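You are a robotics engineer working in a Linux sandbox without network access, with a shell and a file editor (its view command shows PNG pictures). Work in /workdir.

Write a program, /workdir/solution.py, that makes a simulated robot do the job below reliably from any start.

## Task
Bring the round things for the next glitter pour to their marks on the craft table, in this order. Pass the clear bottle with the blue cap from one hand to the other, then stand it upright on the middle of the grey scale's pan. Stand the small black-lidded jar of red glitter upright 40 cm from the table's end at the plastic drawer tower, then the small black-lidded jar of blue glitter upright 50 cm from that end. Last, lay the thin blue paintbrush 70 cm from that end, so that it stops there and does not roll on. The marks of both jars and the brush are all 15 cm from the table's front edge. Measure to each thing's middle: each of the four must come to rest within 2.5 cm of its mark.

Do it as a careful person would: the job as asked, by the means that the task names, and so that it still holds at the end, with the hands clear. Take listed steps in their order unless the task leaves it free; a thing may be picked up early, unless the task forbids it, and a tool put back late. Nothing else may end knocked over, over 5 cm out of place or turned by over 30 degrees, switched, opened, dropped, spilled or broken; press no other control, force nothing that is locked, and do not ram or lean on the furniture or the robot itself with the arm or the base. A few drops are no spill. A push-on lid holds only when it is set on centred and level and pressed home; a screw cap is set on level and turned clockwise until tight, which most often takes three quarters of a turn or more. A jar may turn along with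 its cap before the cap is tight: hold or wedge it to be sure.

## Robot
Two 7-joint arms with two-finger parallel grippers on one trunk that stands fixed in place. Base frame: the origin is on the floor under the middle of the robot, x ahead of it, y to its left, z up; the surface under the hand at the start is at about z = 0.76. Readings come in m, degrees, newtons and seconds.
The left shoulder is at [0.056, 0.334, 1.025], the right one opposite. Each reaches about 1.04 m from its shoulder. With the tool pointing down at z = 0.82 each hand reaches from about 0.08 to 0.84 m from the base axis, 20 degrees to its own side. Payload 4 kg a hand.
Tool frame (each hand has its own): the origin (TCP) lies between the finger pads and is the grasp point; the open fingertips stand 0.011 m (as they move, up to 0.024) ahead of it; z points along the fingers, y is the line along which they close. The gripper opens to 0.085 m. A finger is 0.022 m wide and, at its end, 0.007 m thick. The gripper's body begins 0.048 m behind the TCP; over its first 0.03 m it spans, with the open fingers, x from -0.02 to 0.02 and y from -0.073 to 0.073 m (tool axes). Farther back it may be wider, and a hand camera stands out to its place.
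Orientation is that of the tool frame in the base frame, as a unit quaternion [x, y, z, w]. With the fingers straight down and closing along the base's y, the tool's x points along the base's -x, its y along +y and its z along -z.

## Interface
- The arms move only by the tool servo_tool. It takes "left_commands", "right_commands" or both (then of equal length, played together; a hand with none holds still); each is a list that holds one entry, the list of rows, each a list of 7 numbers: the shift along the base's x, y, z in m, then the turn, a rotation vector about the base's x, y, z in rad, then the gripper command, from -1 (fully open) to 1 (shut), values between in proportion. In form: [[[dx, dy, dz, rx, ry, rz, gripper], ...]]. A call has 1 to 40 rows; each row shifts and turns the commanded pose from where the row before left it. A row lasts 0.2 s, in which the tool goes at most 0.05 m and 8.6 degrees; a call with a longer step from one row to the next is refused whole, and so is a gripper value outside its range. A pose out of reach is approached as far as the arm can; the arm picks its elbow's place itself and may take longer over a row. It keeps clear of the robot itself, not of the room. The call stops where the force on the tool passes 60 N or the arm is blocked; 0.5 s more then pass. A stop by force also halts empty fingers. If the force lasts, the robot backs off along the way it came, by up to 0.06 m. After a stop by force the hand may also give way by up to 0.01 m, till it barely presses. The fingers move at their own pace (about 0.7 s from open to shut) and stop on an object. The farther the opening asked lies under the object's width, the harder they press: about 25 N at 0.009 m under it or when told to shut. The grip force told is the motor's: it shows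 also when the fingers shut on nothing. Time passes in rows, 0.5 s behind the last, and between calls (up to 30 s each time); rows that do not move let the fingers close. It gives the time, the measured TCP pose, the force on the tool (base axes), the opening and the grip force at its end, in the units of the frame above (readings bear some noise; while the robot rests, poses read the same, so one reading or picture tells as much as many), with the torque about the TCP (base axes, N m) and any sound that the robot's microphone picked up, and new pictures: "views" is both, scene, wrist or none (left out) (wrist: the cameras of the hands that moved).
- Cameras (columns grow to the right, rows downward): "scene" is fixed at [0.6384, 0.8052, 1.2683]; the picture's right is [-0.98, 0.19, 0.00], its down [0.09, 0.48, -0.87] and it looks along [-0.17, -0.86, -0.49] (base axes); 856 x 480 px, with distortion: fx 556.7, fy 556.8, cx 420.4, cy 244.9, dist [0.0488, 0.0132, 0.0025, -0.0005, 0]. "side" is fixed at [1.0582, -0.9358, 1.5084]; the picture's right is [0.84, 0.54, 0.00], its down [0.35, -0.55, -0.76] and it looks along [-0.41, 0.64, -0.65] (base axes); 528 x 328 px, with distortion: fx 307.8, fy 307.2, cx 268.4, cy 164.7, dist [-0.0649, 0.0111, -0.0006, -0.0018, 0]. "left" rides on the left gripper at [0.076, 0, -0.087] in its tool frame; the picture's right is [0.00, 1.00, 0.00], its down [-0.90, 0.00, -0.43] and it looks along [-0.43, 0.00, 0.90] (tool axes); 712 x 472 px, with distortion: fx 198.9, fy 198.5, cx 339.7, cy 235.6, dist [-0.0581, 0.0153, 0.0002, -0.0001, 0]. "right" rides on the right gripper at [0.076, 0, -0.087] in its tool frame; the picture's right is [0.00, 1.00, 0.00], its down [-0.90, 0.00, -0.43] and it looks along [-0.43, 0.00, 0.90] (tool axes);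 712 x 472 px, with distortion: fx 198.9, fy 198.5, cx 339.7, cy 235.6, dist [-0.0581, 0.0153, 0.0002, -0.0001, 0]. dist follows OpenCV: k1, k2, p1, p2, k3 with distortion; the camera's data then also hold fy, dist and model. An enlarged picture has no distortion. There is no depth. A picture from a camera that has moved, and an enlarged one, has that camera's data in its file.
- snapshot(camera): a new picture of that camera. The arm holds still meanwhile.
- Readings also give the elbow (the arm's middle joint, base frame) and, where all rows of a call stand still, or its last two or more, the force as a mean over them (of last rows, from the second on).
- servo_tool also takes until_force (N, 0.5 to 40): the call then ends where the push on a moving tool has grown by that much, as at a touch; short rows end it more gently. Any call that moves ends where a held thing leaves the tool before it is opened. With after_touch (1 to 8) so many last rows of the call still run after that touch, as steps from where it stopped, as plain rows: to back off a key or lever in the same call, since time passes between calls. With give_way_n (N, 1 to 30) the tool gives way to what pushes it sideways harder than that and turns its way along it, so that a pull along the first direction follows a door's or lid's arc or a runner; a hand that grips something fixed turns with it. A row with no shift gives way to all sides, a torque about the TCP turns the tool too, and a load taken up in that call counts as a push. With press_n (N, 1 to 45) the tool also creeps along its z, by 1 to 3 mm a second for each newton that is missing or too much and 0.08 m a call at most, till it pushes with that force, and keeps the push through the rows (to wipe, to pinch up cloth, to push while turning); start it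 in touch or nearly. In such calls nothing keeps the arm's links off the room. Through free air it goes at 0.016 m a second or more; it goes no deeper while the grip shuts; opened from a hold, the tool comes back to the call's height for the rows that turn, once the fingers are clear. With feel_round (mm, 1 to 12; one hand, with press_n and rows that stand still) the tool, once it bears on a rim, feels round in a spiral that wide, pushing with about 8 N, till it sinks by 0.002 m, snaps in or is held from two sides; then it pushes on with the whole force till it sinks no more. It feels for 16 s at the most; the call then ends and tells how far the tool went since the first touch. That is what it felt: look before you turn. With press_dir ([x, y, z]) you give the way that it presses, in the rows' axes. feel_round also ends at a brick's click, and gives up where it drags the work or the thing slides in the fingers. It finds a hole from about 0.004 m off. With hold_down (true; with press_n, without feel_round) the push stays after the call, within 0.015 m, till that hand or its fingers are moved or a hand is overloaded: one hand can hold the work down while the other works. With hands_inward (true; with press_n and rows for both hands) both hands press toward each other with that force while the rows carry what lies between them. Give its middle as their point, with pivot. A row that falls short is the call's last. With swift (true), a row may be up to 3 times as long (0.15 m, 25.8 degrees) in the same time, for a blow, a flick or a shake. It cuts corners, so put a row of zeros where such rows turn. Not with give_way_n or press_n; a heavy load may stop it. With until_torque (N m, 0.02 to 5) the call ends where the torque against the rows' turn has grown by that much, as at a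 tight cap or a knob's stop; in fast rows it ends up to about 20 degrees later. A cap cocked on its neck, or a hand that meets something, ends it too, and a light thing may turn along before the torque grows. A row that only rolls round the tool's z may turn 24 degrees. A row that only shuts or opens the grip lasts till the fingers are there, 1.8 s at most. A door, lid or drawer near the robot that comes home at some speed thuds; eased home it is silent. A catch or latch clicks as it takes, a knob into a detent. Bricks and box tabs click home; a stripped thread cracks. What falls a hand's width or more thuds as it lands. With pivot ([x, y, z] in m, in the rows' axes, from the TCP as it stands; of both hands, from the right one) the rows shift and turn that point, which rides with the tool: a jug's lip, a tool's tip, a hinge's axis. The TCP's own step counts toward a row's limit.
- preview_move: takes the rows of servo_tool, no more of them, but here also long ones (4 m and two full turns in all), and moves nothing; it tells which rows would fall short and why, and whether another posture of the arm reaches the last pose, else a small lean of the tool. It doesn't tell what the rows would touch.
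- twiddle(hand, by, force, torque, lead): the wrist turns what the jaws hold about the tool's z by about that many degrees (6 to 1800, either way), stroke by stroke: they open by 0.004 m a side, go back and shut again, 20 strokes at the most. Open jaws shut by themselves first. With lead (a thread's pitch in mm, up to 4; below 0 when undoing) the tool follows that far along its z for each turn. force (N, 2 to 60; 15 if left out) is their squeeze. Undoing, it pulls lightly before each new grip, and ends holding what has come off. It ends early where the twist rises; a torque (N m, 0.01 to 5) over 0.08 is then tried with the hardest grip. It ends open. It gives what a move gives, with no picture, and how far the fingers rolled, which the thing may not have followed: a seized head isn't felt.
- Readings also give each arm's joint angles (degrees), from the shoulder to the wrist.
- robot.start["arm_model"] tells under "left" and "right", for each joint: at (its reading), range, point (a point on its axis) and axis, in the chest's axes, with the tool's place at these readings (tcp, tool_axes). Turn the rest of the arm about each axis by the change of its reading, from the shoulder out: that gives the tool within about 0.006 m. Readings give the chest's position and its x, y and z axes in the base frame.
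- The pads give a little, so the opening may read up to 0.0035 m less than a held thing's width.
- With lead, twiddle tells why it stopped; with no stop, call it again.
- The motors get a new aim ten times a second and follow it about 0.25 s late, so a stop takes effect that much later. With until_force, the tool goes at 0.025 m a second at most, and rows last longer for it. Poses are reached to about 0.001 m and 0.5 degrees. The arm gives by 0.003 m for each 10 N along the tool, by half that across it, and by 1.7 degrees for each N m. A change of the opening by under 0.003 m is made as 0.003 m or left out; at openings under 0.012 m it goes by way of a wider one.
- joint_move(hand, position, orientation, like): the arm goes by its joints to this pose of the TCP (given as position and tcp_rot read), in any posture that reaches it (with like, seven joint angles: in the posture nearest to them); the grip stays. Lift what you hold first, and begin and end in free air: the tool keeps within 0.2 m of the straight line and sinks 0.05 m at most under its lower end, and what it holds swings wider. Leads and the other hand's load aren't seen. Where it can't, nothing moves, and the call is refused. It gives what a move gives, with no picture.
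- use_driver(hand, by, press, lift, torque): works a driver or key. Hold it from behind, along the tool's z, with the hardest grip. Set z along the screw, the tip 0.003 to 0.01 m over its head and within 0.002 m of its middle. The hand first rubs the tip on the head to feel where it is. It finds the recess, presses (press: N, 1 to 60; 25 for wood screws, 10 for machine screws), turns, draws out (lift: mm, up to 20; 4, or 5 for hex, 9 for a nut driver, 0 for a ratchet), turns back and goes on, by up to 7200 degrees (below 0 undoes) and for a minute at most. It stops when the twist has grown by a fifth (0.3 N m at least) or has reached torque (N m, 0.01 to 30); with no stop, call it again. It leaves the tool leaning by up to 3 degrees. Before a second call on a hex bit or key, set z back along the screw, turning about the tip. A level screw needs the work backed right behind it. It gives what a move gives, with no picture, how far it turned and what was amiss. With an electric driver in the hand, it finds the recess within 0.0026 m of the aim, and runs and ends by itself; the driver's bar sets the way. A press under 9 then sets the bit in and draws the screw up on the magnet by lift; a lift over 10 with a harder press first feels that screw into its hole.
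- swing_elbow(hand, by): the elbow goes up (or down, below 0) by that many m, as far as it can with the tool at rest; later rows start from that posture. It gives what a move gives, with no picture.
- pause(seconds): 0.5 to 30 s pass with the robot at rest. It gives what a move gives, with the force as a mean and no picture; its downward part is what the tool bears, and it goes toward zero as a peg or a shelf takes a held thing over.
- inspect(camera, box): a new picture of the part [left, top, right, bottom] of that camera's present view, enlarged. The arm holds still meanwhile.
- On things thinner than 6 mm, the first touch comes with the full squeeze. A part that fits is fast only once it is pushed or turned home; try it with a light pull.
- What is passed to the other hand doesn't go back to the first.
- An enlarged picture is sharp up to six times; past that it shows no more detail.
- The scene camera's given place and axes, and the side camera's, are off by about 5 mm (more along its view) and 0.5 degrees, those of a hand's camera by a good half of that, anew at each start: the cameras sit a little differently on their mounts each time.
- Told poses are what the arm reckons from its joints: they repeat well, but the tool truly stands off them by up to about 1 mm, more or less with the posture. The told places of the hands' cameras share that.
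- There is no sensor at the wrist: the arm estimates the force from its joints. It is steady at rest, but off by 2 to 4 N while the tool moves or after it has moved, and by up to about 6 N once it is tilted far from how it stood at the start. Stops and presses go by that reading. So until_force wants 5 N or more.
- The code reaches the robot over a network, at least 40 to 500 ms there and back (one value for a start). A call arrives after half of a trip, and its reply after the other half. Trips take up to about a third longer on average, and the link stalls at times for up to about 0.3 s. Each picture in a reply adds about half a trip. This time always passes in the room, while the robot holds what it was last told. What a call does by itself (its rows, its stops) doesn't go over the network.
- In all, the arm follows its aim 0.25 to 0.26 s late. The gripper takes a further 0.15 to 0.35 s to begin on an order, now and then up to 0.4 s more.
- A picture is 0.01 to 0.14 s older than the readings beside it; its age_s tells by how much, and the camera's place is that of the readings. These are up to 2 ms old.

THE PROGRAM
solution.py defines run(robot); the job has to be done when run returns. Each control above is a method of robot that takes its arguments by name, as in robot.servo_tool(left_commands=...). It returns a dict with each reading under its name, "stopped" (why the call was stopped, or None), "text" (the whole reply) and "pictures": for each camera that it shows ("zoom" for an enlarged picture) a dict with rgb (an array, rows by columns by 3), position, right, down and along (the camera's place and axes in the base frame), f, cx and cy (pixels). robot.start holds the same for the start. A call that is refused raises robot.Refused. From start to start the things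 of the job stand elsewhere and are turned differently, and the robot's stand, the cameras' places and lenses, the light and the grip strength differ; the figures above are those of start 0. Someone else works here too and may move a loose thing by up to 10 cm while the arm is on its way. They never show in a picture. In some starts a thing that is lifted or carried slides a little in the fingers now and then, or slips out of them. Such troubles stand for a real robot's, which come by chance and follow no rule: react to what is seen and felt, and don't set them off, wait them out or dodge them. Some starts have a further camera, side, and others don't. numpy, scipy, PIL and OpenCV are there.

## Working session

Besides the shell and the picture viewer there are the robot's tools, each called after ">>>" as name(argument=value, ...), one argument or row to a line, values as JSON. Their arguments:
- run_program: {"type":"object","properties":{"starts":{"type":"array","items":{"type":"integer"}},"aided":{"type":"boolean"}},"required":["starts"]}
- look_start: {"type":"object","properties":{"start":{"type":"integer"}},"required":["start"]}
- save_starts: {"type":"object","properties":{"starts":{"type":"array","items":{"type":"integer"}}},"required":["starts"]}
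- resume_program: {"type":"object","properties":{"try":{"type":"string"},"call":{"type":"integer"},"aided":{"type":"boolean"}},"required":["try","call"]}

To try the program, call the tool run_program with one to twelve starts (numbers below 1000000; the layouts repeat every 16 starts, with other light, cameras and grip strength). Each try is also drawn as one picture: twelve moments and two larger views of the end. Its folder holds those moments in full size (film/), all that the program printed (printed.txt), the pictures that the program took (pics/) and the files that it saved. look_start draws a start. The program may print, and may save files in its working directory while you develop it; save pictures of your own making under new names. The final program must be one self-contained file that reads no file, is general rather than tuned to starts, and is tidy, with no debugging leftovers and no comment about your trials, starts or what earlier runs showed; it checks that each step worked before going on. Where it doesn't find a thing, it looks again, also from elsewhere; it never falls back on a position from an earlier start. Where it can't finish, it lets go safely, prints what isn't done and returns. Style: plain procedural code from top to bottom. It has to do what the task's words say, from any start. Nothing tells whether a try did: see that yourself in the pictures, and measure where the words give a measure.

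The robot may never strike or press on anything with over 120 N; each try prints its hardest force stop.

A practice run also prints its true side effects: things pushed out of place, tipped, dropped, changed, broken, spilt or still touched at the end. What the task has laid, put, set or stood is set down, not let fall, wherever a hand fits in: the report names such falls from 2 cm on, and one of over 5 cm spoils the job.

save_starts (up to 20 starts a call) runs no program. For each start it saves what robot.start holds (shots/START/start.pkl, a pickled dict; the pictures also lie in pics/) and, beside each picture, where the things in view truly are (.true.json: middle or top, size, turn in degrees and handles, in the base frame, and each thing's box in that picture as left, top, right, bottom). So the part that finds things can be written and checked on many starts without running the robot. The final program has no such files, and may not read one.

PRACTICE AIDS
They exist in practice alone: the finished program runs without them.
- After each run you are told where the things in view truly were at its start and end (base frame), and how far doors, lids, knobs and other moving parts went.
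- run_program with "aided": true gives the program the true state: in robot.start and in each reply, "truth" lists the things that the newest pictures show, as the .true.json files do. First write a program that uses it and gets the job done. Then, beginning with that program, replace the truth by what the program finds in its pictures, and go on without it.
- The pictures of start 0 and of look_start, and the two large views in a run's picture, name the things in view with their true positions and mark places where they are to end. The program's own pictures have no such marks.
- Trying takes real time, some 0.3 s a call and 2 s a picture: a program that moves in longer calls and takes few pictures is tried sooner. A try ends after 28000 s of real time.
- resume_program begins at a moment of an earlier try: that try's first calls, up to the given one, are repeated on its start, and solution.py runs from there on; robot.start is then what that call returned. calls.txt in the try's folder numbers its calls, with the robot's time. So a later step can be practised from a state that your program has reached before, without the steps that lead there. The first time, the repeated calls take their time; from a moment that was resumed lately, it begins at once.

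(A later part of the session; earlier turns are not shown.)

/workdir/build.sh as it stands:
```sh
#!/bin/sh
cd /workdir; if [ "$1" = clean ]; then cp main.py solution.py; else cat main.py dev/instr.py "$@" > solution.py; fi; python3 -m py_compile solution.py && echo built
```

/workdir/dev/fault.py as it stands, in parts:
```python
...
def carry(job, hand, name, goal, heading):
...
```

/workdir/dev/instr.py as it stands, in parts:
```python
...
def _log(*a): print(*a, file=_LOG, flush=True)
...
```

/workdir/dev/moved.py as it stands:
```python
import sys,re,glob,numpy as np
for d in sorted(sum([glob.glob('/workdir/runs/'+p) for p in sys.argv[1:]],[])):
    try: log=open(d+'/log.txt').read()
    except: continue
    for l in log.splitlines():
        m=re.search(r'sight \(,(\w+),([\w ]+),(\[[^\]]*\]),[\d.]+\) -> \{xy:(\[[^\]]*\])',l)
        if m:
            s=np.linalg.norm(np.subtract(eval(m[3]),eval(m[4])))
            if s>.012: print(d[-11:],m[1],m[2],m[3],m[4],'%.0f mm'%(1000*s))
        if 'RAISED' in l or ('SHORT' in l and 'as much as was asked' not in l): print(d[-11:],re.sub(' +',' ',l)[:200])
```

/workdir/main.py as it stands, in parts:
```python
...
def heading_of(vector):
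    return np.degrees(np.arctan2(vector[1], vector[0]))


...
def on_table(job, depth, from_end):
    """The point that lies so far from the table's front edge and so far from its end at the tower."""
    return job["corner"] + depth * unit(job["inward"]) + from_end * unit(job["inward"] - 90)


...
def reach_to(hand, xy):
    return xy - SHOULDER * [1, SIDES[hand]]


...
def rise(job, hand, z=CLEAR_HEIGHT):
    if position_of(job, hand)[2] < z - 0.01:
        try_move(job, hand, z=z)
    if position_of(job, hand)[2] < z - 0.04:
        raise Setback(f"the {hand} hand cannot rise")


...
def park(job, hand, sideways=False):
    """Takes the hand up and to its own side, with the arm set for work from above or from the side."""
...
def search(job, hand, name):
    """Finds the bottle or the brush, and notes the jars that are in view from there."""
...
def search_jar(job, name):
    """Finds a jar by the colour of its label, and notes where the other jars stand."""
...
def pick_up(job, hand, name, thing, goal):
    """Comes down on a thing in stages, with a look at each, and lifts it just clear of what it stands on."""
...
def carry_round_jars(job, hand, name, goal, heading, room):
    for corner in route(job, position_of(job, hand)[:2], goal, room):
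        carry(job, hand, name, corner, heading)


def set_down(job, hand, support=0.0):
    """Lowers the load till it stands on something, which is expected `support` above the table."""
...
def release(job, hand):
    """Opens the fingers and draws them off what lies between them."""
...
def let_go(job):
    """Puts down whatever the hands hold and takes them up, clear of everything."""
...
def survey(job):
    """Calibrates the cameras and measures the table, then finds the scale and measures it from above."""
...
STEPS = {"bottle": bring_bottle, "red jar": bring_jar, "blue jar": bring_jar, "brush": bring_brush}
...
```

>>> run_program(
  starts=[101,202,303,404,505,606,707,808,909,1010,1111,1212],
)

```text
start 101: the program ran to its end; ended at 223 s after 137 calls; force stops 0; side effects: none; picture: runs/013_start101/film.png
truly, at the start (base frame, m): resin bottle middle [0.563, -0.239, 0.834], turned -75.0 degrees; kitchen scale pan top [0.713, 0.27, 0.778], turned -90.0 degrees; red glitter jar middle [0.57, 0.08, 0.784], turned -90.0 degrees; table front strip top [0.44, -0.2, 0.76], turned -90.0 degrees; blue glitter jar middle [0.57, -0.03, 0.784], turned -90.0 degrees; art brush middle [0.484, -0.275, 0.765], turned -90.0 degrees; lid middle [0.52, 0.39, 0.806], turned -90.0 degrees; lid middle [0.563, -0.239, 0.903], turned -75.0 degrees; silver glitter jar middle [0.52, 0.39, 0.784], turned -90.0 degrees; kitchen scale tare button middle [0.609, 0.215, 0.779], slid to -0.0 (shut 0.0, open 0.002); lid middle [0.57, 0.08, 0.806], turned -90.0 degrees; mixing cup middle [0.65, 0.45, 0.803], turned -90.0 degrees; kitchen scale middle [0.695, 0.27, 0.769], turned -90.0 degrees; stir stick middle [0.434, 0.532, 0.761], turned -94.0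 degrees; stir stick middle [0.498, 0.532, 0.761], turned -92.0 degrees; lid middle [0.57, -0.03, 0.806], turned -90.0 degrees
truly, at the end (base frame, m): resin bottle middle [0.711, 0.267, 0.852], turned 96.0 degrees; kitchen scale pan top [0.713, 0.27, 0.778], turned -90.0 degrees; red glitter jar middle [0.457, 0.305, 0.784], turned -94.0 degrees; table front strip top [0.44, -0.2, 0.76], turned -90.0 degrees; blue glitter jar middle [0.456, 0.207, 0.784], turned -85.0 degrees; art brush middle [0.458, 0.004, 0.765], turned -90.0 degrees; lid middle [0.457, 0.305, 0.806], turned -94.0 degrees; lid middle [0.52, 0.39, 0.806], turned -90.0 degrees; lid middle [0.711, 0.267, 0.921], turned 96.0 degrees; silver glitter jar middle [0.52, 0.39, 0.784], turned -90.0 degrees; lid middle [0.456, 0.207, 0.806], turned -85.0 degrees; mixing cup middle [0.65, 0.45, 0.803], turned -90.0 degrees; kitchen scale tare button middle [0.609, 0.215, 0.779], slid to -0.0 (shut 0.0, open 0.002); stir stick middle [0.498, 0.532, 0.761], turned -92.0 degrees; stir stick middle [0.434, 0.532, 0.761], turned -94.0 degrees; stir stick middle [0.466, 0.54, 0.761], turned -89.0 degrees
truly, parts that move: kitchen scale tare button slides from 0 (shut) to 2 (open) mm: -0 at the start, -0 to -0 on the way, -0 at the end; timer dial turns from 0 (shut) to 355 (open) degrees: 0 at the start, 0 to 0 on the way, 0 at the end; letter mould left edge turns from 0 (shut) to 80 (open) degrees: 0 at the start, 0 to 0 on the way, 0 at the end; charm mould right edge turns from 0 (shut) to 80 (open) degrees: -0 at the start, -0 to -0 on the way, -0 at the end; charm mould left edge turns from 0 (shut) to 80 (open) degrees: 0 at the start, 0 to 0 on the way, 0 at the end; letter mould right edge turns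 from 0 (shut) to 80 (open) degrees: 0 at the start, 0 to 0 on the way, 0 at the end
The bottle is 3 mm from its mark.
The red jar is 1 mm from its mark.
The blue jar is 2 mm from its mark.
The brush is 3 mm from its mark.
All four things are at their marks.

start 202: the program ran to its end; ended at 222 s after 137 calls; force stops 0; side effects: none; picture: runs/013_start202/film.png
truly, at the start (base frame, m): resin bottle middle [0.579, -0.1, 0.834], turned -98.0 degrees; kitchen scale pan top [0.763, 0.27, 0.778], turned -90.0 degrees; red glitter jar middle [0.62, 0.08, 0.784], turned -90.0 degrees; table front strip top [0.49, -0.2, 0.76], turned -90.0 degrees; blue glitter jar middle [0.62, -0.03, 0.784], turned -90.0 degrees; art brush middle [0.467, -0.241, 0.765], turned -90.0 degrees; lid middle [0.579, -0.1, 0.903], turned -98.0 degrees; lid middle [0.57, 0.39, 0.806], turned -90.0 degrees; lid middle [0.62, -0.03, 0.806], turned -90.0 degrees; silver glitter jar middle [0.57, 0.39, 0.784], turned -90.0 degrees; lid middle [0.62, 0.08, 0.806], turned -90.0 degrees; kitchen scale tare button middle [0.659, 0.215, 0.779], slid to -0.0 (shut 0.0, open 0.002); kitchen scale middle [0.745, 0.27, 0.769], turned -90.0 degrees; mixing cup middle [0.7, 0.45, 0.803], turned -90.0 degrees; resin l letter middle [0.719, -0.073, 0.766], turned -90.0 degrees; stir stick middle [0.484, 0.532, 0.761], turned -94.0 degrees
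truly, at the end (base frame, m): resin bottle middle [0.76, 0.267, 0.852], turned 58.0 degrees; kitchen scale pan top [0.763, 0.27, 0.778], turned -90.0 degrees; red glitter jar middle [0.505, 0.3, 0.784], turned -96.0 degrees; table front strip top [0.49, -0.2, 0.76], turned -90.0 degrees; blue glitter jar middle [0.506, 0.201, 0.784], turned -88.0 degrees; art brush middle [0.506, -0.001, 0.765], turned -90.0 degrees; lid middle [0.505, 0.3, 0.806], turned -96.0 degrees; lid middle [0.57, 0.39, 0.806], turned -90.0 degrees; lid middle [0.506, 0.201, 0.806], turned -88.0 degrees; silver glitter jar middle [0.57, 0.39, 0.784], turned -90.0 degrees; lid middle [0.76, 0.267, 0.921], turned 58.0 degrees; stir stick middle [0.484, 0.532, 0.761], turned -94.0 degrees; stir stick middle [0.516, 0.54, 0.761], turned -89.0 degrees; stir stick middle [0.548, 0.532, 0.761], turned -92.0 degrees; mixing cup middle [0.7, 0.45, 0.803], turned -90.0 degrees; stir stick middle [0.58, 0.54, 0.761], turned -87.0 degrees
truly, parts that move: kitchen scale tare button slides from 0 (shut) to 2 (open) mm: -0 at the start, -0 to -0 on the way, -0 at the end; timer dial turns from 0 (shut) to 355 (open) degrees: 0 at the start, 0 to 0 on the way, 0 at the end; letter mould left edge turns from 0 (shut) to 80 (open) degrees: 0 at the start, 0 to 0 on the way, 0 at the end; letter mould right edge turns from 0 (shut) to 80 (open) degrees: 0 at the start, 0 to 0 on the way, 0 at the end; charm mould left edge turns from 0 (shut) to 80 (open) degrees: 0 at the start, 0 to 0 on the way, 0 at the end; charm mould right edge turns from 0 (shut) to 80 (open) degrees: -0 at the start, -0 to -0 on the way, -0 at the end
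The bottle is 6 mm from its mark.
The red jar is 1 mm from its mark.
The blue jar is 1 mm from its mark.
The brush is 0 mm from its mark.
All four things are at their marks.

start 303: the program ran to its end; ended at 225 s after 138 calls; force stops 0; side effects: none; picture: runs/013_start303/film.png
truly, at the start (base frame, m): resin bottle middle [0.394, -0.067, 0.834], turned -20.0 degrees; kitchen scale pan top [0.763, 0.32, 0.778], turned -90.0 degrees; red glitter jar middle [0.62, 0.13, 0.784], turned -90.0 degrees; table front strip top [0.49, -0.15, 0.76], turned -90.0 degrees; blue glitter jar middle [0.62, 0.02, 0.784], turned -90.0 degrees; art brush middle [0.539, -0.227, 0.765], turned -90.0 degrees; lid middle [0.394, -0.067, 0.903], turned -20.0 degrees; lid middle [0.57, 0.44, 0.806], turned -90.0 degrees; silver glitter jar middle [0.57, 0.44, 0.784], turned -90.0 degrees; mixing cup middle [0.7, 0.5, 0.803], turned -90.0 degrees; kitchen scale tare button middle [0.659, 0.265, 0.779], slid to -0.0 (shut 0.0, open 0.002); stir stick middle [0.548, 0.582, 0.761], turned -92.0 degrees; lid middle [0.62, 0.02, 0.806], turned -90.0 degrees; stir stick middle [0.58, 0.59, 0.761], turned -87.0 degrees; stir stick middle [0.516, 0.59, 0.761], turned -89.0 degrees; stir stick middle [0.484, 0.582, 0.761], turned -94.0 degrees
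truly, at the end (base frame, m): resin bottle middle [0.759, 0.319, 0.852], turned 122.0 degrees; kitchen scale pan top [0.763, 0.32, 0.778], turned -90.0 degrees; red glitter jar middle [0.509, 0.351, 0.784], turned -100.0 degrees; table front strip top [0.49, -0.15, 0.76], turned -90.0 degrees; blue glitter jar middle [0.509, 0.25, 0.784], turned -91.0 degrees; art brush middle [0.509, 0.051, 0.765], turned -90.0 degrees; lid middle [0.509, 0.351, 0.806], turned -100.0 degrees; lid middle [0.509, 0.25, 0.806], turned -91.0 degrees; lid middle [0.57, 0.44, 0.806], turned -90.0 degrees; silver glitter jar middle [0.57, 0.44, 0.784], turned -90.0 degrees; lid middle [0.759, 0.319, 0.921], turned 122.0 degrees; kitchen scale tare button middle [0.659, 0.265, 0.779], slid to -0.0 (shut 0.0, open 0.002); stir stick middle [0.484, 0.582, 0.761], turned -94.0 degrees; mixing cup middle [0.7, 0.5, 0.803], turned -90.0 degrees; stir stick middle [0.516, 0.59, 0.761], turned -89.0 degrees; stir stick middle [0.548, 0.582, 0.761], turned -92.0 degrees
truly, parts that move: kitchen scale tare button slides from 0 (shut) to 2 (open) mm: -0 at the start, -0 to -0 on the way, -0 at the end; charm mould left edge turns from 0 (shut) to 80 (open) degrees: 0 at the start, 0 to 0 on the way, 0 at the end; charm mould right edge turns from 0 (shut) to 80 (open) degrees: -0 at the start, -0 to -0 on the way, -0 at the end; timer dial turns from 0 (shut) to 355 (open) degrees: 0 at the start, 0 to 0 on the way, 0 at the end; letter mould left edge turns from 0 (shut) to 80 (open) degrees: 0 at the start, 0 to 0 on the way, 0 at the end; letter mould right edge turns from 0 (shut) to 80 (open) degrees: 0 at the start, 0 to 0 on the way, 0 at the end
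The bottle is 3 mm from its mark.
The red jar is 1 mm from its mark.
The blue jar is 2 mm from its mark.
The brush is 1 mm from its mark.
All four things are at their marks.

start 404: the program ran to its end; ended at 266 s after 152 calls; force stops 0; side effects: none; picture: runs/013_start404/film.png
truly, at the start (base frame, m): resin bottle middle [0.406, -0.238, 0.834], turned -59.0 degrees; kitchen scale pan top [0.713, 0.22, 0.778], turned -90.0 degrees; red glitter jar middle [0.57, 0.03, 0.784], turned -90.0 degrees; table front strip top [0.44, -0.25, 0.76], turned -90.0 degrees; blue glitter jar middle [0.57, -0.08, 0.784], turned -90.0 degrees; art brush middle [0.498, -0.312, 0.765], turned -90.0 degrees; lid middle [0.406, -0.238, 0.903], turned -59.0 degrees; lid middle [0.52, 0.34, 0.806], turned -90.0 degrees; kitchen scale tare button middle [0.609, 0.165, 0.779], slid to -0.0 (shut 0.0, open 0.002); silver glitter jar middle [0.52, 0.34, 0.784], turned -90.0 degrees; lid middle [0.57, -0.08, 0.806], turned -90.0 degrees; lid middle [0.57, 0.03, 0.806], turned -90.0 degrees; kitchen scale middle [0.695, 0.22, 0.769], turned -90.0 degrees; mixing cup middle [0.65, 0.4, 0.803], turned -90.0 degrees; resin l letter middle [0.669, -0.123, 0.766], turned -90.0 degrees; stir stick middle [0.498, 0.482, 0.761], turned -92.0 degrees
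truly, at the end (base frame, m): resin bottle middle [0.71, 0.217, 0.852], turned 106.0 degrees; kitchen scale pan top [0.713, 0.22, 0.778], turned -90.0 degrees; red glitter jar middle [0.46, 0.254, 0.784], turned -90.0 degrees; table front strip top [0.44, -0.25, 0.76], turned -90.0 degrees; blue glitter jar middle [0.462, 0.152, 0.784], turned -81.0 degrees; art brush middle [0.461, -0.049, 0.765], turned -90.0 degrees; lid middle [0.52, 0.34, 0.806], turned -90.0 degrees; lid middle [0.46, 0.254, 0.806], turned -90.0 degrees; silver glitter jar middle [0.52, 0.34, 0.784], turned -90.0 degrees; lid middle [0.71, 0.217, 0.921], turned 106.0 degrees; mixing cup middle [0.65, 0.4, 0.803], turned -90.0 degrees; lid middle [0.462, 0.152, 0.806], turned -81.0 degrees; stir stick middle [0.498, 0.482, 0.761], turned -92.0 degrees; stir stick middle [0.434, 0.482, 0.761], turned -94.0 degrees; stir stick middle [0.466, 0.49, 0.761], turned -89.0 degrees; stir stick middle [0.53, 0.49, 0.761], turned -87.0 degrees
truly, parts that move: kitchen scale tare button slides from 0 (shut) to 2 (open) mm: -0 at the start, -0 to -0 on the way, -0 at the end; letter mould right edge turns from 0 (shut) to 80 (open) degrees: 0 at the start, 0 to 0 on the way, 0 at the end; timer dial turns from 0 (shut) to 355 (open) degrees: 0 at the start, 0 to 0 on the way, 0 at the end; letter mould left edge turns from 0 (shut) to 80 (open) degrees: 0 at the start, 0 to 0 on the way, 0 at the end; charm mould left edge turns from 0 (shut) to 80 (open) degrees: 0 at the start, 0 to 0 on the way, 0 at the end; charm mould right edge turns from 0 (shut) to 80 (open) degrees: -0 at the start, -0 to -0 on the way, -0 at the end
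The bottle is 4 mm from its mark.
The red jar is 1 mm from its mark.
The blue jar is 4 mm from its mark.
Setback with the brush: it is not to be seen under the hand.
The brush is 2 mm from its mark.
All four things are at their marks.

start 505: the program ran to its end; ended at 228 s after 136 calls; force stops 0; side effects: none; picture: runs/013_start505/film.png
truly, at the start (base frame, m): resin bottle middle [0.591, -0.119, 0.834], turned -32.0 degrees; kitchen scale pan top [0.813, 0.22, 0.778], turned -90.0 degrees; red glitter jar middle [0.67, 0.03, 0.784], turned -90.0 degrees; table front strip top [0.54, -0.25, 0.76], turned -90.0 degrees; blue glitter jar middle [0.67, -0.08, 0.784], turned -90.0 degrees; art brush middle [0.594, -0.291, 0.765], turned -90.0 degrees; lid middle [0.591, -0.119, 0.903], turned -32.0 degrees; lid middle [0.62, 0.34, 0.806], turned -90.0 degrees; lid middle [0.67, -0.08, 0.806], turned -90.0 degrees; silver glitter jar middle [0.62, 0.34, 0.784], turned -90.0 degrees; lid middle [0.67, 0.03, 0.806], turned -90.0 degrees; kitchen scale tare button middle [0.709, 0.165, 0.779], slid to -0.0 (shut 0.0, open 0.002)
truly, at the end (base frame, m): resin bottle middle [0.813, 0.218, 0.852], turned 130.0 degrees; kitchen scale pan top [0.813, 0.22, 0.778], turned -90.0 degrees; red glitter jar middle [0.559, 0.252, 0.784], turned -93.0 degrees; table front strip top [0.54, -0.25, 0.76], turned -90.0 degrees; blue glitter jar middle [0.56, 0.151, 0.784], turned -82.0 degrees; art brush middle [0.558, -0.049, 0.765], turned -90.0 degrees; lid middle [0.559, 0.252, 0.806], turned -93.0 degrees; lid middle [0.62, 0.34, 0.806], turned -90.0 degrees; silver glitter jar middle [0.62, 0.34, 0.784], turned -90.0 degrees; stir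 stick middle [0.534, 0.482, 0.761], turned -94.0 degrees; lid middle [0.56, 0.151, 0.806], turned -82.0 degrees; timer dial middle [0.465, 0.59, 0.808], turned to 0.0 degrees (shut 0.0, open 355.0); stir stick middle [0.566, 0.49, 0.761], turned -89.0 degrees; stir stick middle [0.598, 0.482, 0.761], turned -92.0 degrees; stir stick middle [0.63, 0.49, 0.761], turned -87.0 degrees; kitchen timer middle [0.465, 0.59, 0.777], turned -90.0 degrees
truly, parts that move: kitchen scale tare button slides from 0 (shut) to 2 (open) mm: -0 at the start, -0 to -0 on the way, -0 at the end; timer dial turns from 0 (shut) to 355 (open) degrees: 0 at the start, 0 to 0 on the way, 0 at the end; letter mould left edge turns from 0 (shut) to 80 (open) degrees: 0 at the start, 0 to 0 on the way, 0 at the end; letter mould right edge turns from 0 (shut) to 80 (open) degrees: 0 at the start, 0 to 0 on the way, 0 at the end; charm mould left edge turns from 0 (shut) to 80 (open) degrees: 0 at the start, 0 to 0 on the way, 0 at the end; charm mould right edge turns from 0 (shut) to 80 (open) degrees: -0 at the start, -0 to -0 on the way, -0 at the end
The bottle is 1 mm from its mark.
The red jar is 1 mm from its mark.
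The blue jar is 3 mm from its mark.
The brush is 1 mm from its mark.
All four things are at their marks.

start 606: the program ran to its end; ended at 251 s after 158 calls; force stops 0; side effects: none; picture: runs/013_start606/film.png
truly, at the start (base frame, m): resin bottle middle [0.657, -0.158, 0.834], turned 23.0 degrees; kitchen scale pan top [0.813, 0.32, 0.778], turned -90.0 degrees; red glitter jar middle [0.67, 0.13, 0.784], turned -90.0 degrees; table front strip top [0.54, -0.15, 0.76], turned -90.0 degrees; blue glitter jar middle [0.67, 0.02, 0.784], turned -90.0 degrees; art brush middle [0.558, -0.225, 0.765], turned -90.0 degrees; lid middle [0.657, -0.158, 0.903], turned 23.0 degrees; lid middle [0.67, 0.13, 0.806], turned -90.0 degrees; lid middle [0.62, 0.44, 0.806], turned -90.0 degrees; kitchen scale tare button middle [0.709, 0.265, 0.779], slid to -0.0 (shut 0.0, open 0.002); silver glitter jar middle [0.62, 0.44, 0.784], turned -90.0 degrees; lid middle [0.67, 0.02, 0.806], turned -90.0 degrees; kitchen scale middle [0.795, 0.32, 0.769], turned -90.0 degrees; letter mould left edge middle [0.793, 0.116, 0.765], turned to 0.0 degrees (shut 0.0, open 80.0); mixing cup middle [0.75, 0.5, 0.803], turned -90.0 degrees; stir stick middle [0.534, 0.582, 0.761], turned -94.0 degrees
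truly, at the end (base frame, m): resin bottle middle [0.809, 0.319, 0.852], turned -161.0 degrees; kitchen scale pan top [0.813, 0.32, 0.778], turned -90.0 degrees; red glitter jar middle [0.558, 0.35, 0.784], turned -101.0 degrees; table front strip top [0.54, -0.15, 0.76], turned -90.0 degrees; blue glitter jar middle [0.56, 0.249, 0.784], turned -93.0 degrees; art brush middle [0.559, 0.049, 0.765], turned -90.0 degrees; lid middle [0.558, 0.35, 0.806], turned -101.0 degrees; lid middle [0.56, 0.249, 0.806], turned -93.0 degrees; lid middle [0.62, 0.44, 0.806], turned -90.0 degrees; silver glitter jar middle [0.62, 0.44, 0.784], turned -90.0 degrees; lid middle [0.809, 0.319, 0.921], turned -161.0 degrees; stir stick middle [0.534, 0.582, 0.761], turned -94.0 degrees; kitchen scale tare button middle [0.709, 0.265, 0.779], slid to -0.0 (shut 0.0, open 0.002); stir stick middle [0.566, 0.59, 0.761], turned -89.0 degrees; stir stick middle [0.598, 0.582, 0.761], turned -92.0 degrees; mixing cup middle [0.75, 0.5, 0.803], turned -90.0 degrees
truly, parts that move: kitchen scale tare button slides from 0 (shut) to 2 (open) mm: -0 at the start, -0 to -0 on the way, -0 at the end; letter mould left edge turns from 0 (shut) to 80 (open) degrees: 0 at the start, 0 to 0 on the way, 0 at the end; timer dial turns from 0 (shut) to 355 (open) degrees: 0 at the start, 0 to 0 on the way, 0 at the end; letter mould right edge turns from 0 (shut) to 80 (open) degrees: 0 at the start, 0 to 0 on the way, 0 at the end; charm mould right edge turns from 0 (shut) to 80 (open) degrees: -0 at the start, -0 to -0 on the way, -0 at the end; charm mould left edge turns from 0 (shut) to 80 (open) degrees: 0 at the start, 0 to 0 on the way, 0 at the end
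Setback with the bottle: it has slipped from the right hand.
The bottle is 2 mm from its mark.
The red jar is 1 mm from its mark.
The blue jar is 1 mm from its mark.
The brush is 2 mm from its mark.
All four things are at their marks.

start 707: the program ran to its end; ended at 248 s after 143 calls; force stops 0; side effects: none; picture: runs/013_start707/film.png
truly, at the start (base frame, m): resin bottle middle [0.448, -0.201, 0.834], turned -164.0 degrees; kitchen scale pan top [0.813, 0.32, 0.778], turned -90.0 degrees; red glitter jar middle [0.67, 0.13, 0.784], turned -90.0 degrees; table front strip top [0.54, -0.15, 0.76], turned -90.0 degrees; blue glitter jar middle [0.67, 0.02, 0.784], turned -90.0 degrees; art brush middle [0.578, -0.195, 0.765], turned -90.0 degrees; lid middle [0.448, -0.201, 0.903], turned -164.0 degrees; lid middle [0.67, 0.13, 0.806], turned -90.0 degrees; lid middle [0.62, 0.44, 0.806], turned -90.0 degrees; kitchen scale tare button middle [0.709, 0.265, 0.779], slid to -0.0 (shut 0.0, open 0.002); silver glitter jar middle [0.62, 0.44, 0.784], turned -90.0 degrees; lid middle [0.67, 0.02, 0.806], turned -90.0 degrees; kitchen scale middle [0.795, 0.32, 0.769], turned -90.0 degrees; letter mould left edge middle [0.793, 0.116, 0.765], turned to 0.0 degrees (shut 0.0, open 80.0); mixing cup middle [0.75, 0.5, 0.803], turned -90.0 degrees; stir stick middle [0.534, 0.582, 0.761], turned -94.0 degrees
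truly, at the end (base frame, m): resin bottle middle [0.817, 0.318, 0.852], turned -3.0 degrees; kitchen scale pan top [0.813, 0.32, 0.778], turned -90.0 degrees; red glitter jar middle [0.559, 0.348, 0.784], turned -102.0 degrees; table front strip top [0.54, -0.15, 0.76], turned -90.0 degrees; blue glitter jar middle [0.558, 0.248, 0.784], turned -93.0 degrees; art brush middle [0.56, 0.049, 0.765], turned -90.0 degrees; lid middle [0.559, 0.348, 0.806], turned -102.0 degrees; lid middle [0.558, 0.248, 0.806], turned -93.0 degrees; lid middle [0.62, 0.44, 0.806], turned -90.0 degrees; silver glitter jar middle [0.62, 0.44, 0.784], turned -90.0 degrees; lid middle [0.817, 0.318, 0.921], turned -3.0 degrees; stir stick middle [0.534, 0.582, 0.761], turned -94.0 degrees; kitchen scale tare button middle [0.709, 0.265, 0.779], slid to -0.0 (shut 0.0, open 0.002); stir stick middle [0.566, 0.59, 0.761], turned -89.0 degrees; stir stick middle [0.598, 0.582, 0.761], turned -92.0 degrees; mixing cup middle [0.75, 0.5, 0.803], turned -90.0 degrees
truly, parts that move: kitchen scale tare button slides from 0 (shut) to 2 (open) mm: -0 at the start, -0 to -0 on the way, -0 at the end; letter mould left edge turns from 0 (shut) to 80 (open) degrees: 0 at the start, 0 to 0 on the way, 0 at the end; timer dial turns from 0 (shut) to 355 (open) degrees: 0 at the start, 0 to 0 on the way, 0 at the end; letter mould right edge turns from 0 (shut) to 80 (open) degrees: 0 at the start, 0 to 0 on the way, 0 at the end; charm mould right edge turns from 0 (shut) to 80 (open) degrees: -0 at the start, -0 to -0 on the way, -0 at the end; charm mould left edge turns from 0 (shut) to 80 (open) degrees: 0 at the start, 0 to 0 on the way, 0 at the end
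The bottle is 5 mm from its mark.
The red jar is 2 mm from its mark.
The blue jar is 1 mm from its mark.
The brush is 1 mm from its mark.
All four things are at their marks.

start 808: the program ran to its end; ended at 220 s after 137 calls; force stops 0; side effects: none; picture: runs/013_start808/film.png
truly, at the start (base frame, m): resin bottle middle [0.444, -0.067, 0.834], turned 17.0 degrees; kitchen scale pan top [0.813, 0.27, 0.778], turned -90.0 degrees; red glitter jar middle [0.67, 0.08, 0.784], turned -90.0 degrees; table front strip top [0.54, -0.2, 0.76], turned -90.0 degrees; blue glitter jar middle [0.67, -0.03, 0.784], turned -90.0 degrees; art brush middle [0.539, -0.245, 0.765], turned -90.0 degrees; lid middle [0.444, -0.067, 0.903], turned 17.0 degrees; lid middle [0.62, 0.39, 0.806], turned -90.0 degrees; lid middle [0.67, 0.08, 0.806], turned -90.0 degrees; kitchen scale tare button middle [0.709, 0.215, 0.779], slid to -0.0 (shut 0.0, open 0.002); silver glitter jar middle [0.62, 0.39, 0.784], turned -90.0 degrees; lid middle [0.67, -0.03, 0.806], turned -90.0 degrees; kitchen scale middle [0.795, 0.27, 0.769], turned -90.0 degrees; resin l letter middle [0.769, -0.074, 0.766], turned -90.0 degrees; mixing cup middle [0.75, 0.45, 0.803], turned -90.0 degrees; charm mould left edge middle [0.795, -0.168, 0.762], turned to 0.0 degrees (shut 0.0, open 80.0)
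truly, at the end (base frame, m): resin bottle middle [0.807, 0.269, 0.852], turned 163.0 degrees; kitchen scale pan top [0.813, 0.27, 0.778], turned -90.0 degrees; red glitter jar middle [0.558, 0.3, 0.784], turned -97.0 degrees; table front strip top [0.54, -0.2, 0.76], turned -90.0 degrees; blue glitter jar middle [0.556, 0.201, 0.784], turned -90.0 degrees; art brush middle [0.556, -0.001, 0.765], turned -90.0 degrees; lid middle [0.558, 0.3, 0.806], turned -97.0 degrees; lid middle [0.62, 0.39, 0.806], turned -90.0 degrees; lid middle [0.556, 0.201, 0.806], turned -90.0 degrees; silver glitter jar middle [0.62, 0.39, 0.784], turned -90.0 degrees; stir stick middle [0.534, 0.532, 0.761], turned -94.0 degrees; stir stick middle [0.566, 0.54, 0.761], turned -89.0 degrees; lid middle [0.807, 0.269, 0.921], turned 163.0 degrees; stir stick middle [0.598, 0.532, 0.761], turned -92.0 degrees; timer dial middle [0.465, 0.64, 0.808], turned to 0.0 degrees (shut 0.0, open 355.0); stir stick middle [0.63, 0.54, 0.761], turned -87.0 degrees
truly, parts that move: kitchen scale tare button slides from 0 (shut) to 2 (open) mm: -0 at the start, -0 to -0 on the way, -0 at the end; charm mould left edge turns from 0 (shut) to 80 (open) degrees: 0 at the start, 0 to 0 on the way, 0 at the end; letter mould right edge turns from 0 (shut) to 80 (open) degrees: 0 at the start, 0 to 0 on the way, 0 at the end; timer dial turns from 0 (shut) to 355 (open) degrees: 0 at the start, 0 to 0 on the way, 0 at the end; letter mould left edge turns from 0 (shut) to 80 (open) degrees: 0 at the start, 0 to 0 on the way, 0 at the end; charm mould right edge turns from 0 (shut) to 80 (open) degrees: -0 at the start, -0 to -0 on the way, -0 at the end
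The bottle is 5 mm from its mark.
The red jar is 2 mm from its mark.
The blue jar is 0 mm from its mark.
The brush is 1 mm from its mark.
All four things are at their marks.

start 909: the program ran to its end; ended at 230 s after 138 calls; force stops 0; side effects: none; picture: runs/013_start909/film.png
truly, at the start (base frame, m): resin bottle middle [0.566, -0.327, 0.834], turned -66.0 degrees; kitchen scale pan top [0.713, 0.27, 0.778], turned -90.0 degrees; red glitter jar middle [0.57, 0.08, 0.784], turned -90.0 degrees; table front strip top [0.44, -0.2, 0.76], turned -90.0 degrees; blue glitter jar middle [0.57, -0.03, 0.784], turned -90.0 degrees; art brush middle [0.411, -0.265, 0.765], turned -90.0 degrees; lid middle [0.566, -0.327, 0.903], turned -66.0 degrees; lid middle [0.52, 0.39, 0.806], turned -90.0 degrees; kitchen scale tare button middle [0.609, 0.215, 0.779], slid to -0.0 (shut 0.0, open 0.002); silver glitter jar middle [0.52, 0.39, 0.784], turned -90.0 degrees; lid middle [0.57, 0.08, 0.806], turned -90.0 degrees; lid middle [0.57, -0.03, 0.806], turned -90.0 degrees; kitchen scale middle [0.695, 0.27, 0.769], turned -90.0 degrees; mixing cup middle [0.65, 0.45, 0.803], turned -90.0 degrees; resin l letter middle [0.669, -0.073, 0.766], turned -90.0 degrees; charm mould left edge middle [0.695, -0.168, 0.762], turned to 0.0 degrees (shut 0.0, open 80.0)
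truly, at the end (base frame, m): resin bottle middle [0.711, 0.27, 0.852], turned 110.0 degrees; kitchen scale pan top [0.713, 0.27, 0.778], turned -90.0 degrees; red glitter jar middle [0.456, 0.301, 0.784], turned -94.0 degrees; table front strip top [0.44, -0.2, 0.76], turned -90.0 degrees; blue glitter jar middle [0.459, 0.199, 0.784], turned -85.0 degrees; art brush middle [0.458, -0.001, 0.765], turned -90.0 degrees; lid middle [0.52, 0.39, 0.806], turned -90.0 degrees; lid middle [0.456, 0.301, 0.806], turned -94.0 degrees; lid middle [0.711, 0.27, 0.921], turned 110.0 degrees; silver glitter jar middle [0.52, 0.39, 0.784], turned -90.0 degrees; lid middle [0.459, 0.199, 0.806], turned -85.0 degrees; mixing cup middle [0.65, 0.45, 0.803], turned -90.0 degrees; kitchen scale tare button middle [0.609, 0.215, 0.779], slid to -0.0 (shut 0.0, open 0.002); stir stick middle [0.498, 0.532, 0.761], turned -92.0 degrees; stir stick middle [0.434, 0.532, 0.761], turned -94.0 degrees; stir stick middle [0.466, 0.54, 0.761], turned -89.0 degrees
truly, parts that move: kitchen scale tare button slides from 0 (shut) to 2 (open) mm: -0 at the start, -0 to -0 on the way, -0 at the end; charm mould left edge turns from 0 (shut) to 80 (open) degrees: 0 at the start, 0 to 0 on the way, 0 at the end; timer dial turns from 0 (shut) to 355 (open) degrees: 0 at the start, 0 to 0 on the way, 0 at the end; letter mould left edge turns from 0 (shut) to 80 (open) degrees: 0 at the start, 0 to 0 on the way, 0 at the end; charm mould right edge turns from 0 (shut) to 80 (open) degrees: -0 at the start, -0 to -0 on the way, -0 at the end; letter mould right edge turns from 0 (shut) to 80 (open) degrees: 0 at the start, 0 to 0 on the way, 0 at the end
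The bottle is 1 mm from its mark.
The red jar is 1 mm from its mark.
The blue jar is 1 mm from its mark.
The brush is 1 mm from its mark.
All four things are at their marks.

start 1010: the program ran to its end; ended at 243 s after 137 calls; force stops 0; side effects: none; picture: runs/013_start1010/film.png
truly, at the start (base frame, m): resin bottle middle [0.498, 0.033, 0.834], turned -73.0 degrees; kitchen scale pan top [0.713, 0.22, 0.778], turned -90.0 degrees; red glitter jar middle [0.57, 0.03, 0.784], turned -90.0 degrees; table front strip top [0.44, -0.25, 0.76], turned -90.0 degrees; blue glitter jar middle [0.57, -0.08, 0.784], turned -90.0 degrees; art brush middle [0.488, -0.305, 0.765], turned -90.0 degrees; lid middle [0.498, 0.033, 0.903], turned -73.0 degrees; lid middle [0.52, 0.34, 0.806], turned -90.0 degrees; kitchen scale tare button middle [0.609, 0.165, 0.779], slid to -0.0 (shut 0.0, open 0.002); silver glitter jar middle [0.52, 0.34, 0.784], turned -90.0 degrees; lid middle [0.57, 0.03, 0.806], turned -90.0 degrees; kitchen scale middle [0.695, 0.22, 0.769], turned -90.0 degrees; mixing cup middle [0.65, 0.4, 0.803], turned -90.0 degrees; lid middle [0.57, -0.08, 0.806], turned -90.0 degrees; stir stick middle [0.498, 0.482, 0.761], turned -92.0 degrees; letter mould left edge middle [0.693, 0.016, 0.765], turned to 0.0 degrees (shut 0.0, open 80.0)
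truly, at the end (base frame, m): resin bottle middle [0.711, 0.217, 0.852], turned 68.0 degrees; kitchen scale pan top [0.713, 0.22, 0.778], turned -90.0 degrees; red glitter jar middle [0.457, 0.256, 0.784], turned -89.0 degrees; table front strip top [0.44, -0.25, 0.76], turned -90.0 degrees; blue glitter jar middle [0.459, 0.156, 0.784], turned -81.0 degrees; art brush middle [0.459, -0.046, 0.765], turned -90.0 degrees; lid middle [0.52, 0.34, 0.806], turned -90.0 degrees; lid middle [0.457, 0.256, 0.806], turned -89.0 degrees; silver glitter jar middle [0.52, 0.34, 0.784], turned -90.0 degrees; lid middle [0.711, 0.217, 0.921], turned 68.0 degrees; mixing cup middle [0.65, 0.4, 0.803], turned -90.0 degrees; lid middle [0.459, 0.156, 0.806], turned -81.0 degrees; stir stick middle [0.498, 0.482, 0.761], turned -92.0 degrees; stir stick middle [0.434, 0.482, 0.761], turned -94.0 degrees; stir stick middle [0.466, 0.49, 0.761], turned -89.0 degrees; stir stick middle [0.53, 0.49, 0.761], turned -87.0 degrees
truly, parts that move: kitchen scale tare button slides from 0 (shut) to 2 (open) mm: -0 at the start, -0 to -0 on the way, -0 at the end; letter mould left edge turns from 0 (shut) to 80 (open) degrees: 0 at the start, 0 to 0 on the way, 0 at the end; timer dial turns from 0 (shut) to 355 (open) degrees: 0 at the start, 0 to 0 on the way, 0 at the end; letter mould right edge turns from 0 (shut) to 80 (open) degrees: 0 at the start, 0 to 0 on the way, 0 at the end; charm mould left edge turns from 0 (shut) to 80 (open) degrees: 0 at the start, 0 to 0 on the way, 0 at the end; charm mould right edge turns from 0 (shut) to 80 (open) degrees: -0 at the start, -0 to -0 on the way, -0 at the end
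The bottle is 4 mm from its mark.
The red jar is 1 mm from its mark.
The blue jar is 3 mm from its mark.
The brush is 1 mm from its mark.
All four things are at their marks.

start 1111: the program ran to its end; ended at 241 s after 156 calls; force stops 0; side effects: none; picture: runs/013_start1111/film.png
truly, at the start (base frame, m): resin bottle middle [0.529, -0.243, 0.834], turned -86.0 degrees; kitchen scale pan top [0.713, 0.27, 0.778], turned -90.0 degrees; red glitter jar middle [0.57, 0.08, 0.784], turned -90.0 degrees; table front strip top [0.44, -0.2, 0.76], turned -90.0 degrees; blue glitter jar middle [0.57, -0.03, 0.784], turned -90.0 degrees; art brush middle [0.47, -0.265, 0.765], turned -90.0 degrees; lid middle [0.529, -0.243, 0.903], turned -86.0 degrees; lid middle [0.52, 0.39, 0.806], turned -90.0 degrees; kitchen scale tare button middle [0.609, 0.215, 0.779], slid to -0.0 (shut 0.0, open 0.002); silver glitter jar middle [0.52, 0.39, 0.784], turned -90.0 degrees; lid middle [0.57, 0.08, 0.806], turned -90.0 degrees; lid middle [0.57, -0.03, 0.806], turned -90.0 degrees; kitchen scale middle [0.695, 0.27, 0.769], turned -90.0 degrees; charm mould middle [0.695, -0.23, 0.764], turned -90.0 degrees; charm mould left edge middle [0.695, -0.168, 0.762], turned to 0.0 degrees (shut 0.0, open 80.0); mixing cup middle [0.65, 0.45, 0.803], turned -90.0 degrees
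truly, at the end (base frame, m): resin bottle middle [0.715, 0.268, 0.852], turned 83.0 degrees; kitchen scale pan top [0.713, 0.27, 0.778], turned -90.0 degrees; red glitter jar middle [0.459, 0.302, 0.784], turned -94.0 degrees; table front strip top [0.44, -0.2, 0.76], turned -90.0 degrees; blue glitter jar middle [0.458, 0.204, 0.784], turned -85.0 degrees; art brush middle [0.461, 0.003, 0.765], turned -89.0 degrees; lid middle [0.52, 0.39, 0.806], turned -90.0 degrees; lid middle [0.459, 0.302, 0.806], turned -94.0 degrees; lid middle [0.715, 0.268, 0.921], turned 83.0 degrees; silver glitter jar middle [0.52, 0.39, 0.784], turned -90.0 degrees; lid middle [0.458, 0.204, 0.806], turned -85.0 degrees; mixing cup middle [0.65, 0.45, 0.803], turned -90.0 degrees; kitchen scale tare button middle [0.609, 0.215, 0.779], slid to -0.0 (shut 0.0, open 0.002); stir stick middle [0.498, 0.532, 0.761], turned -92.0 degrees; stir stick middle [0.434, 0.532, 0.761], turned -94.0 degrees; stir stick middle [0.466, 0.54, 0.761], turned -89.0 degrees
truly, parts that move: kitchen scale tare button slides from 0 (shut) to 2 (open) mm: -0 at the start, -0 to -0 on the way, -0 at the end; charm mould left edge turns from 0 (shut) to 80 (open) degrees: 0 at the start, 0 to 0 on the way, 0 at the end; charm mould right edge turns from 0 (shut) to 80 (open) degrees: -0 at the start, -0 to -0 on the way, -0 at the end; timer dial turns from 0 (shut) to 355 (open) degrees: 0 at the start, 0 to 0 on the way, 0 at the end; letter mould left edge turns from 0 (shut) to 80 (open) degrees: 0 at the start, 0 to 0 on the way, 0 at the end; letter mould right edge turns from 0 (shut) to 80 (open) degrees: 0 at the start, 0 to 0 on the way, 0 at the end
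The bottle is 5 mm from its mark.
The red jar is 2 mm from its mark.
The blue jar is 1 mm from its mark.
Setback with the brush: it has slipped from the right hand.
The brush is 2 mm from its mark.
All four things are at their marks.

start 1212: the program ran to its end; ended at 213 s after 138 calls; force stops 0; side effects: none; picture: runs/013_start1212/film.png
truly, at the start (base frame, m): resin bottle middle [0.659, -0.169, 0.834], turned 87.0 degrees; kitchen scale pan top [0.813, 0.22, 0.778], turned -90.0 degrees; red glitter jar middle [0.67, 0.03, 0.784], turned -90.0 degrees; table front strip top [0.54, -0.25, 0.76], turned -90.0 degrees; blue glitter jar middle [0.67, -0.08, 0.784], turned -90.0 degrees; art brush middle [0.576, -0.314, 0.765], turned -90.0 degrees; lid middle [0.62, 0.34, 0.806], turned -90.0 degrees; lid middle [0.659, -0.169, 0.903], turned 87.0 degrees; silver glitter jar middle [0.62, 0.34, 0.784], turned -90.0 degrees; lid middle [0.67, 0.03, 0.806], turned -90.0 degrees; kitchen scale tare button middle [0.709, 0.165, 0.779], slid to -0.0 (shut 0.0, open 0.002); lid middle [0.67, -0.08, 0.806], turned -90.0 degrees; kitchen scale middle [0.795, 0.22, 0.769], turned -90.0 degrees; mixing cup middle [0.75, 0.4, 0.803], turned -90.0 degrees; stir stick middle [0.534, 0.482, 0.761], turned -94.0 degrees; stir stick middle [0.566, 0.49, 0.761], turned -89.0 degrees
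truly, at the end (base frame, m): resin bottle middle [0.815, 0.218, 0.852], turned -108.0 degrees; kitchen scale pan top [0.813, 0.22, 0.778], turned -90.0 degrees; red glitter jar middle [0.558, 0.252, 0.784], turned -93.0 degrees; table front strip top [0.54, -0.25, 0.76], turned -90.0 degrees; blue glitter jar middle [0.558, 0.151, 0.784], turned -86.0 degrees; art brush middle [0.557, -0.051, 0.765], turned -90.0 degrees; lid middle [0.558, 0.252, 0.806], turned -93.0 degrees; lid middle [0.62, 0.34, 0.806], turned -90.0 degrees; silver glitter jar middle [0.62, 0.34, 0.784], turned -90.0 degrees; stir stick middle [0.534, 0.482, 0.761], turned -94.0 degrees; lid middle [0.558, 0.151, 0.806], turned -86.0 degrees; timer dial middle [0.465, 0.59, 0.808], turned to 0.0 degrees (shut 0.0, open 355.0); stir stick middle [0.566, 0.49, 0.761], turned -89.0 degrees; stir stick middle [0.598, 0.482, 0.761], turned -92.0 degrees; kitchen timer middle [0.465, 0.59, 0.777], turned -90.0 degrees; stir stick middle [0.63, 0.49, 0.761], turned -87.0 degrees
truly, parts that move: kitchen scale tare button slides from 0 (shut) to 2 (open) mm: -0 at the start, -0 to -0 on the way, -0 at the end; timer dial turns from 0 (shut) to 355 (open) degrees: 0 at the start, 0 to 0 on the way, 0 at the end; letter mould left edge turns from 0 (shut) to 80 (open) degrees: 0 at the start, 0 to 0 on the way, 0 at the end; charm mould left edge turns from 0 (shut) to 80 (open) degrees: 0 at the start, 0 to 0 on the way, 0 at the end; letter mould right edge turns from 0 (shut) to 80 (open) degrees: 0 at the start, 0 to 0 on the way, 0 at the end; charm mould right edge turns from 0 (shut) to 80 (open) degrees: -0 at the start, -0 to -0 on the way, -0 at the end
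The bottle is 4 mm from its mark.
The red jar is 1 mm from its mark.
The blue jar is 1 mm from its mark.
The brush is 1 mm from its mark.
All four things are at their marks.
```

```bash
cd /workdir && python3 dev/moved.py '013*'; grep -n -B7 -A14 "RAISED" runs/013_start404/log.txt | sed 's/  */ /g; s/ F \[[^]]*\]//; s/ j \[[^]]*\]//' | cut -c1-130 | grep -E 'sight|search'; ls runs/013_start404/pics/*right.png | tail -9 | xargs -n1 basename | tr '\n' ' '
```

```text
3_start1111 try_move (,right,[0.4599, 0.0021],None,(90.007,89.757),0.025) RAISED Setback('it has slipped from the right hand')
13_start404 sight (,right,brush,[0.4982, -0.3103],0.130) RAISED Setback('it is not to be seen under the hand')
13_start606 try_move (,right,[0.5387, 0.0896],None,(105,81.289),0.025) RAISED Setback('it has slipped from the right hand')
13_start707 right brush [0.5785, -0.194] [0.543, -0.1492] 57 mm
13_start707 right brush [0.543, -0.1492] [0.5263, -0.1255] 29 mm
123- search (,right,brush) -> {xy:[0.4977, -0.3127],foot:0.760,heading:90.433,kind:brush}
128- sight (,right,brush,[0.4977, -0.3127],0.130) -> {xy:[0.4982, -0.3103],foot:0.760,heading:90.017,kind:brush}
130:sight (,right,brush,[0.4982, -0.3103],0.130) RAISED Setback('it is not to be seen under the hand')
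138- search (,right,brush) -> {xy:[0.4612, -0.3879],foot:0.760,heading:86.710,kind:brush}
143- sight (,right,brush,[0.4612, -0.3879],0.130) -> {xy:[0.4622, -0.3838],foot:0.760,heading:86.368,kind:brush}
056_right.png 137_right.png 142_right.png 145_right.png 154_right.png 159_right.png 161_right.png 164_right.png 174_right.png 
```

```bash
cd /workdir && cat > dev/odd.py <<'EOF'


# ---- development prelude: puts things at unusual places, then runs the program afresh
class _Proxy:
    def __init__(self, robot, start): self._r, self.start = robot, start
    def __getattr__(self, k): return getattr(self._r, k)
_run1 = run
def run(robot):
    T = robot.start['truth']; T = T['things'] if isinstance(T, dict) else T
    b = [t for t in T if t['name'] == 'resin bottle'][0]['centre']
    spec = _ODD[min(_ODD, key=lambda q: np.hypot(q[0] - b[0], q[1] - b[1]))]
    job = {"robot": robot, "now": robot.start, "grip": {"left": -1.0, "right": -1.0}, "loads": {},
           "mount errors": {}, "jars": [], "last seen": {}, "passed": False, "waiting": list(STEPS)}
    survey(job)
    for name, depth, end, heading in spec:
        for _ in range(3):
            try:
                hand = 'left' if 'jar' in name else 'right'
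                park(job, 'right'); park(job, 'left')
                goal = on_table(job, depth, end)
                pick_up(job, hand, name, search_jar(job, name) if 'jar' in name else search(job, hand, name), goal)
                if name == 'brush': carry(job, hand, name, goal, heading)
                else: carry_round_jars(job, hand, name, goal, heading_of(reach_to(hand, goal)), 0.075)
                set_down(job, hand); release(job, hand); rise(job, hand)
                print('put', name, goal.round(3))
                break
            except Setback as e:
                print('prelude', e); let_go(job)
    park(job, 'right'); park(job, 'left')
    _log('==== PRELUDE DONE')
    _run1(_Proxy(robot, job['now']))
EOF
cat > dev/o1.py <<'EOF'

_ODD = {
 (0.448,-0.201): [('bottle',0.10,0.55,0),('brush',0.20,1.08,45)],
 (0.406,-0.238): [('brush',0.04,0.72,100),('bottle',0.04,1.12,0)],
 (0.659,-0.169): [('brush',0.12,0.86,165),('bottle',0.24,1.08,0)],
 (0.491,-0.306): [('bottle',0.04,0.62,0),('red jar',0.20,0.70,0),('brush',0.08,1.02,8)],
}
EOF
./build.sh dev/odd.py dev/o1.py
```

```text
built
```

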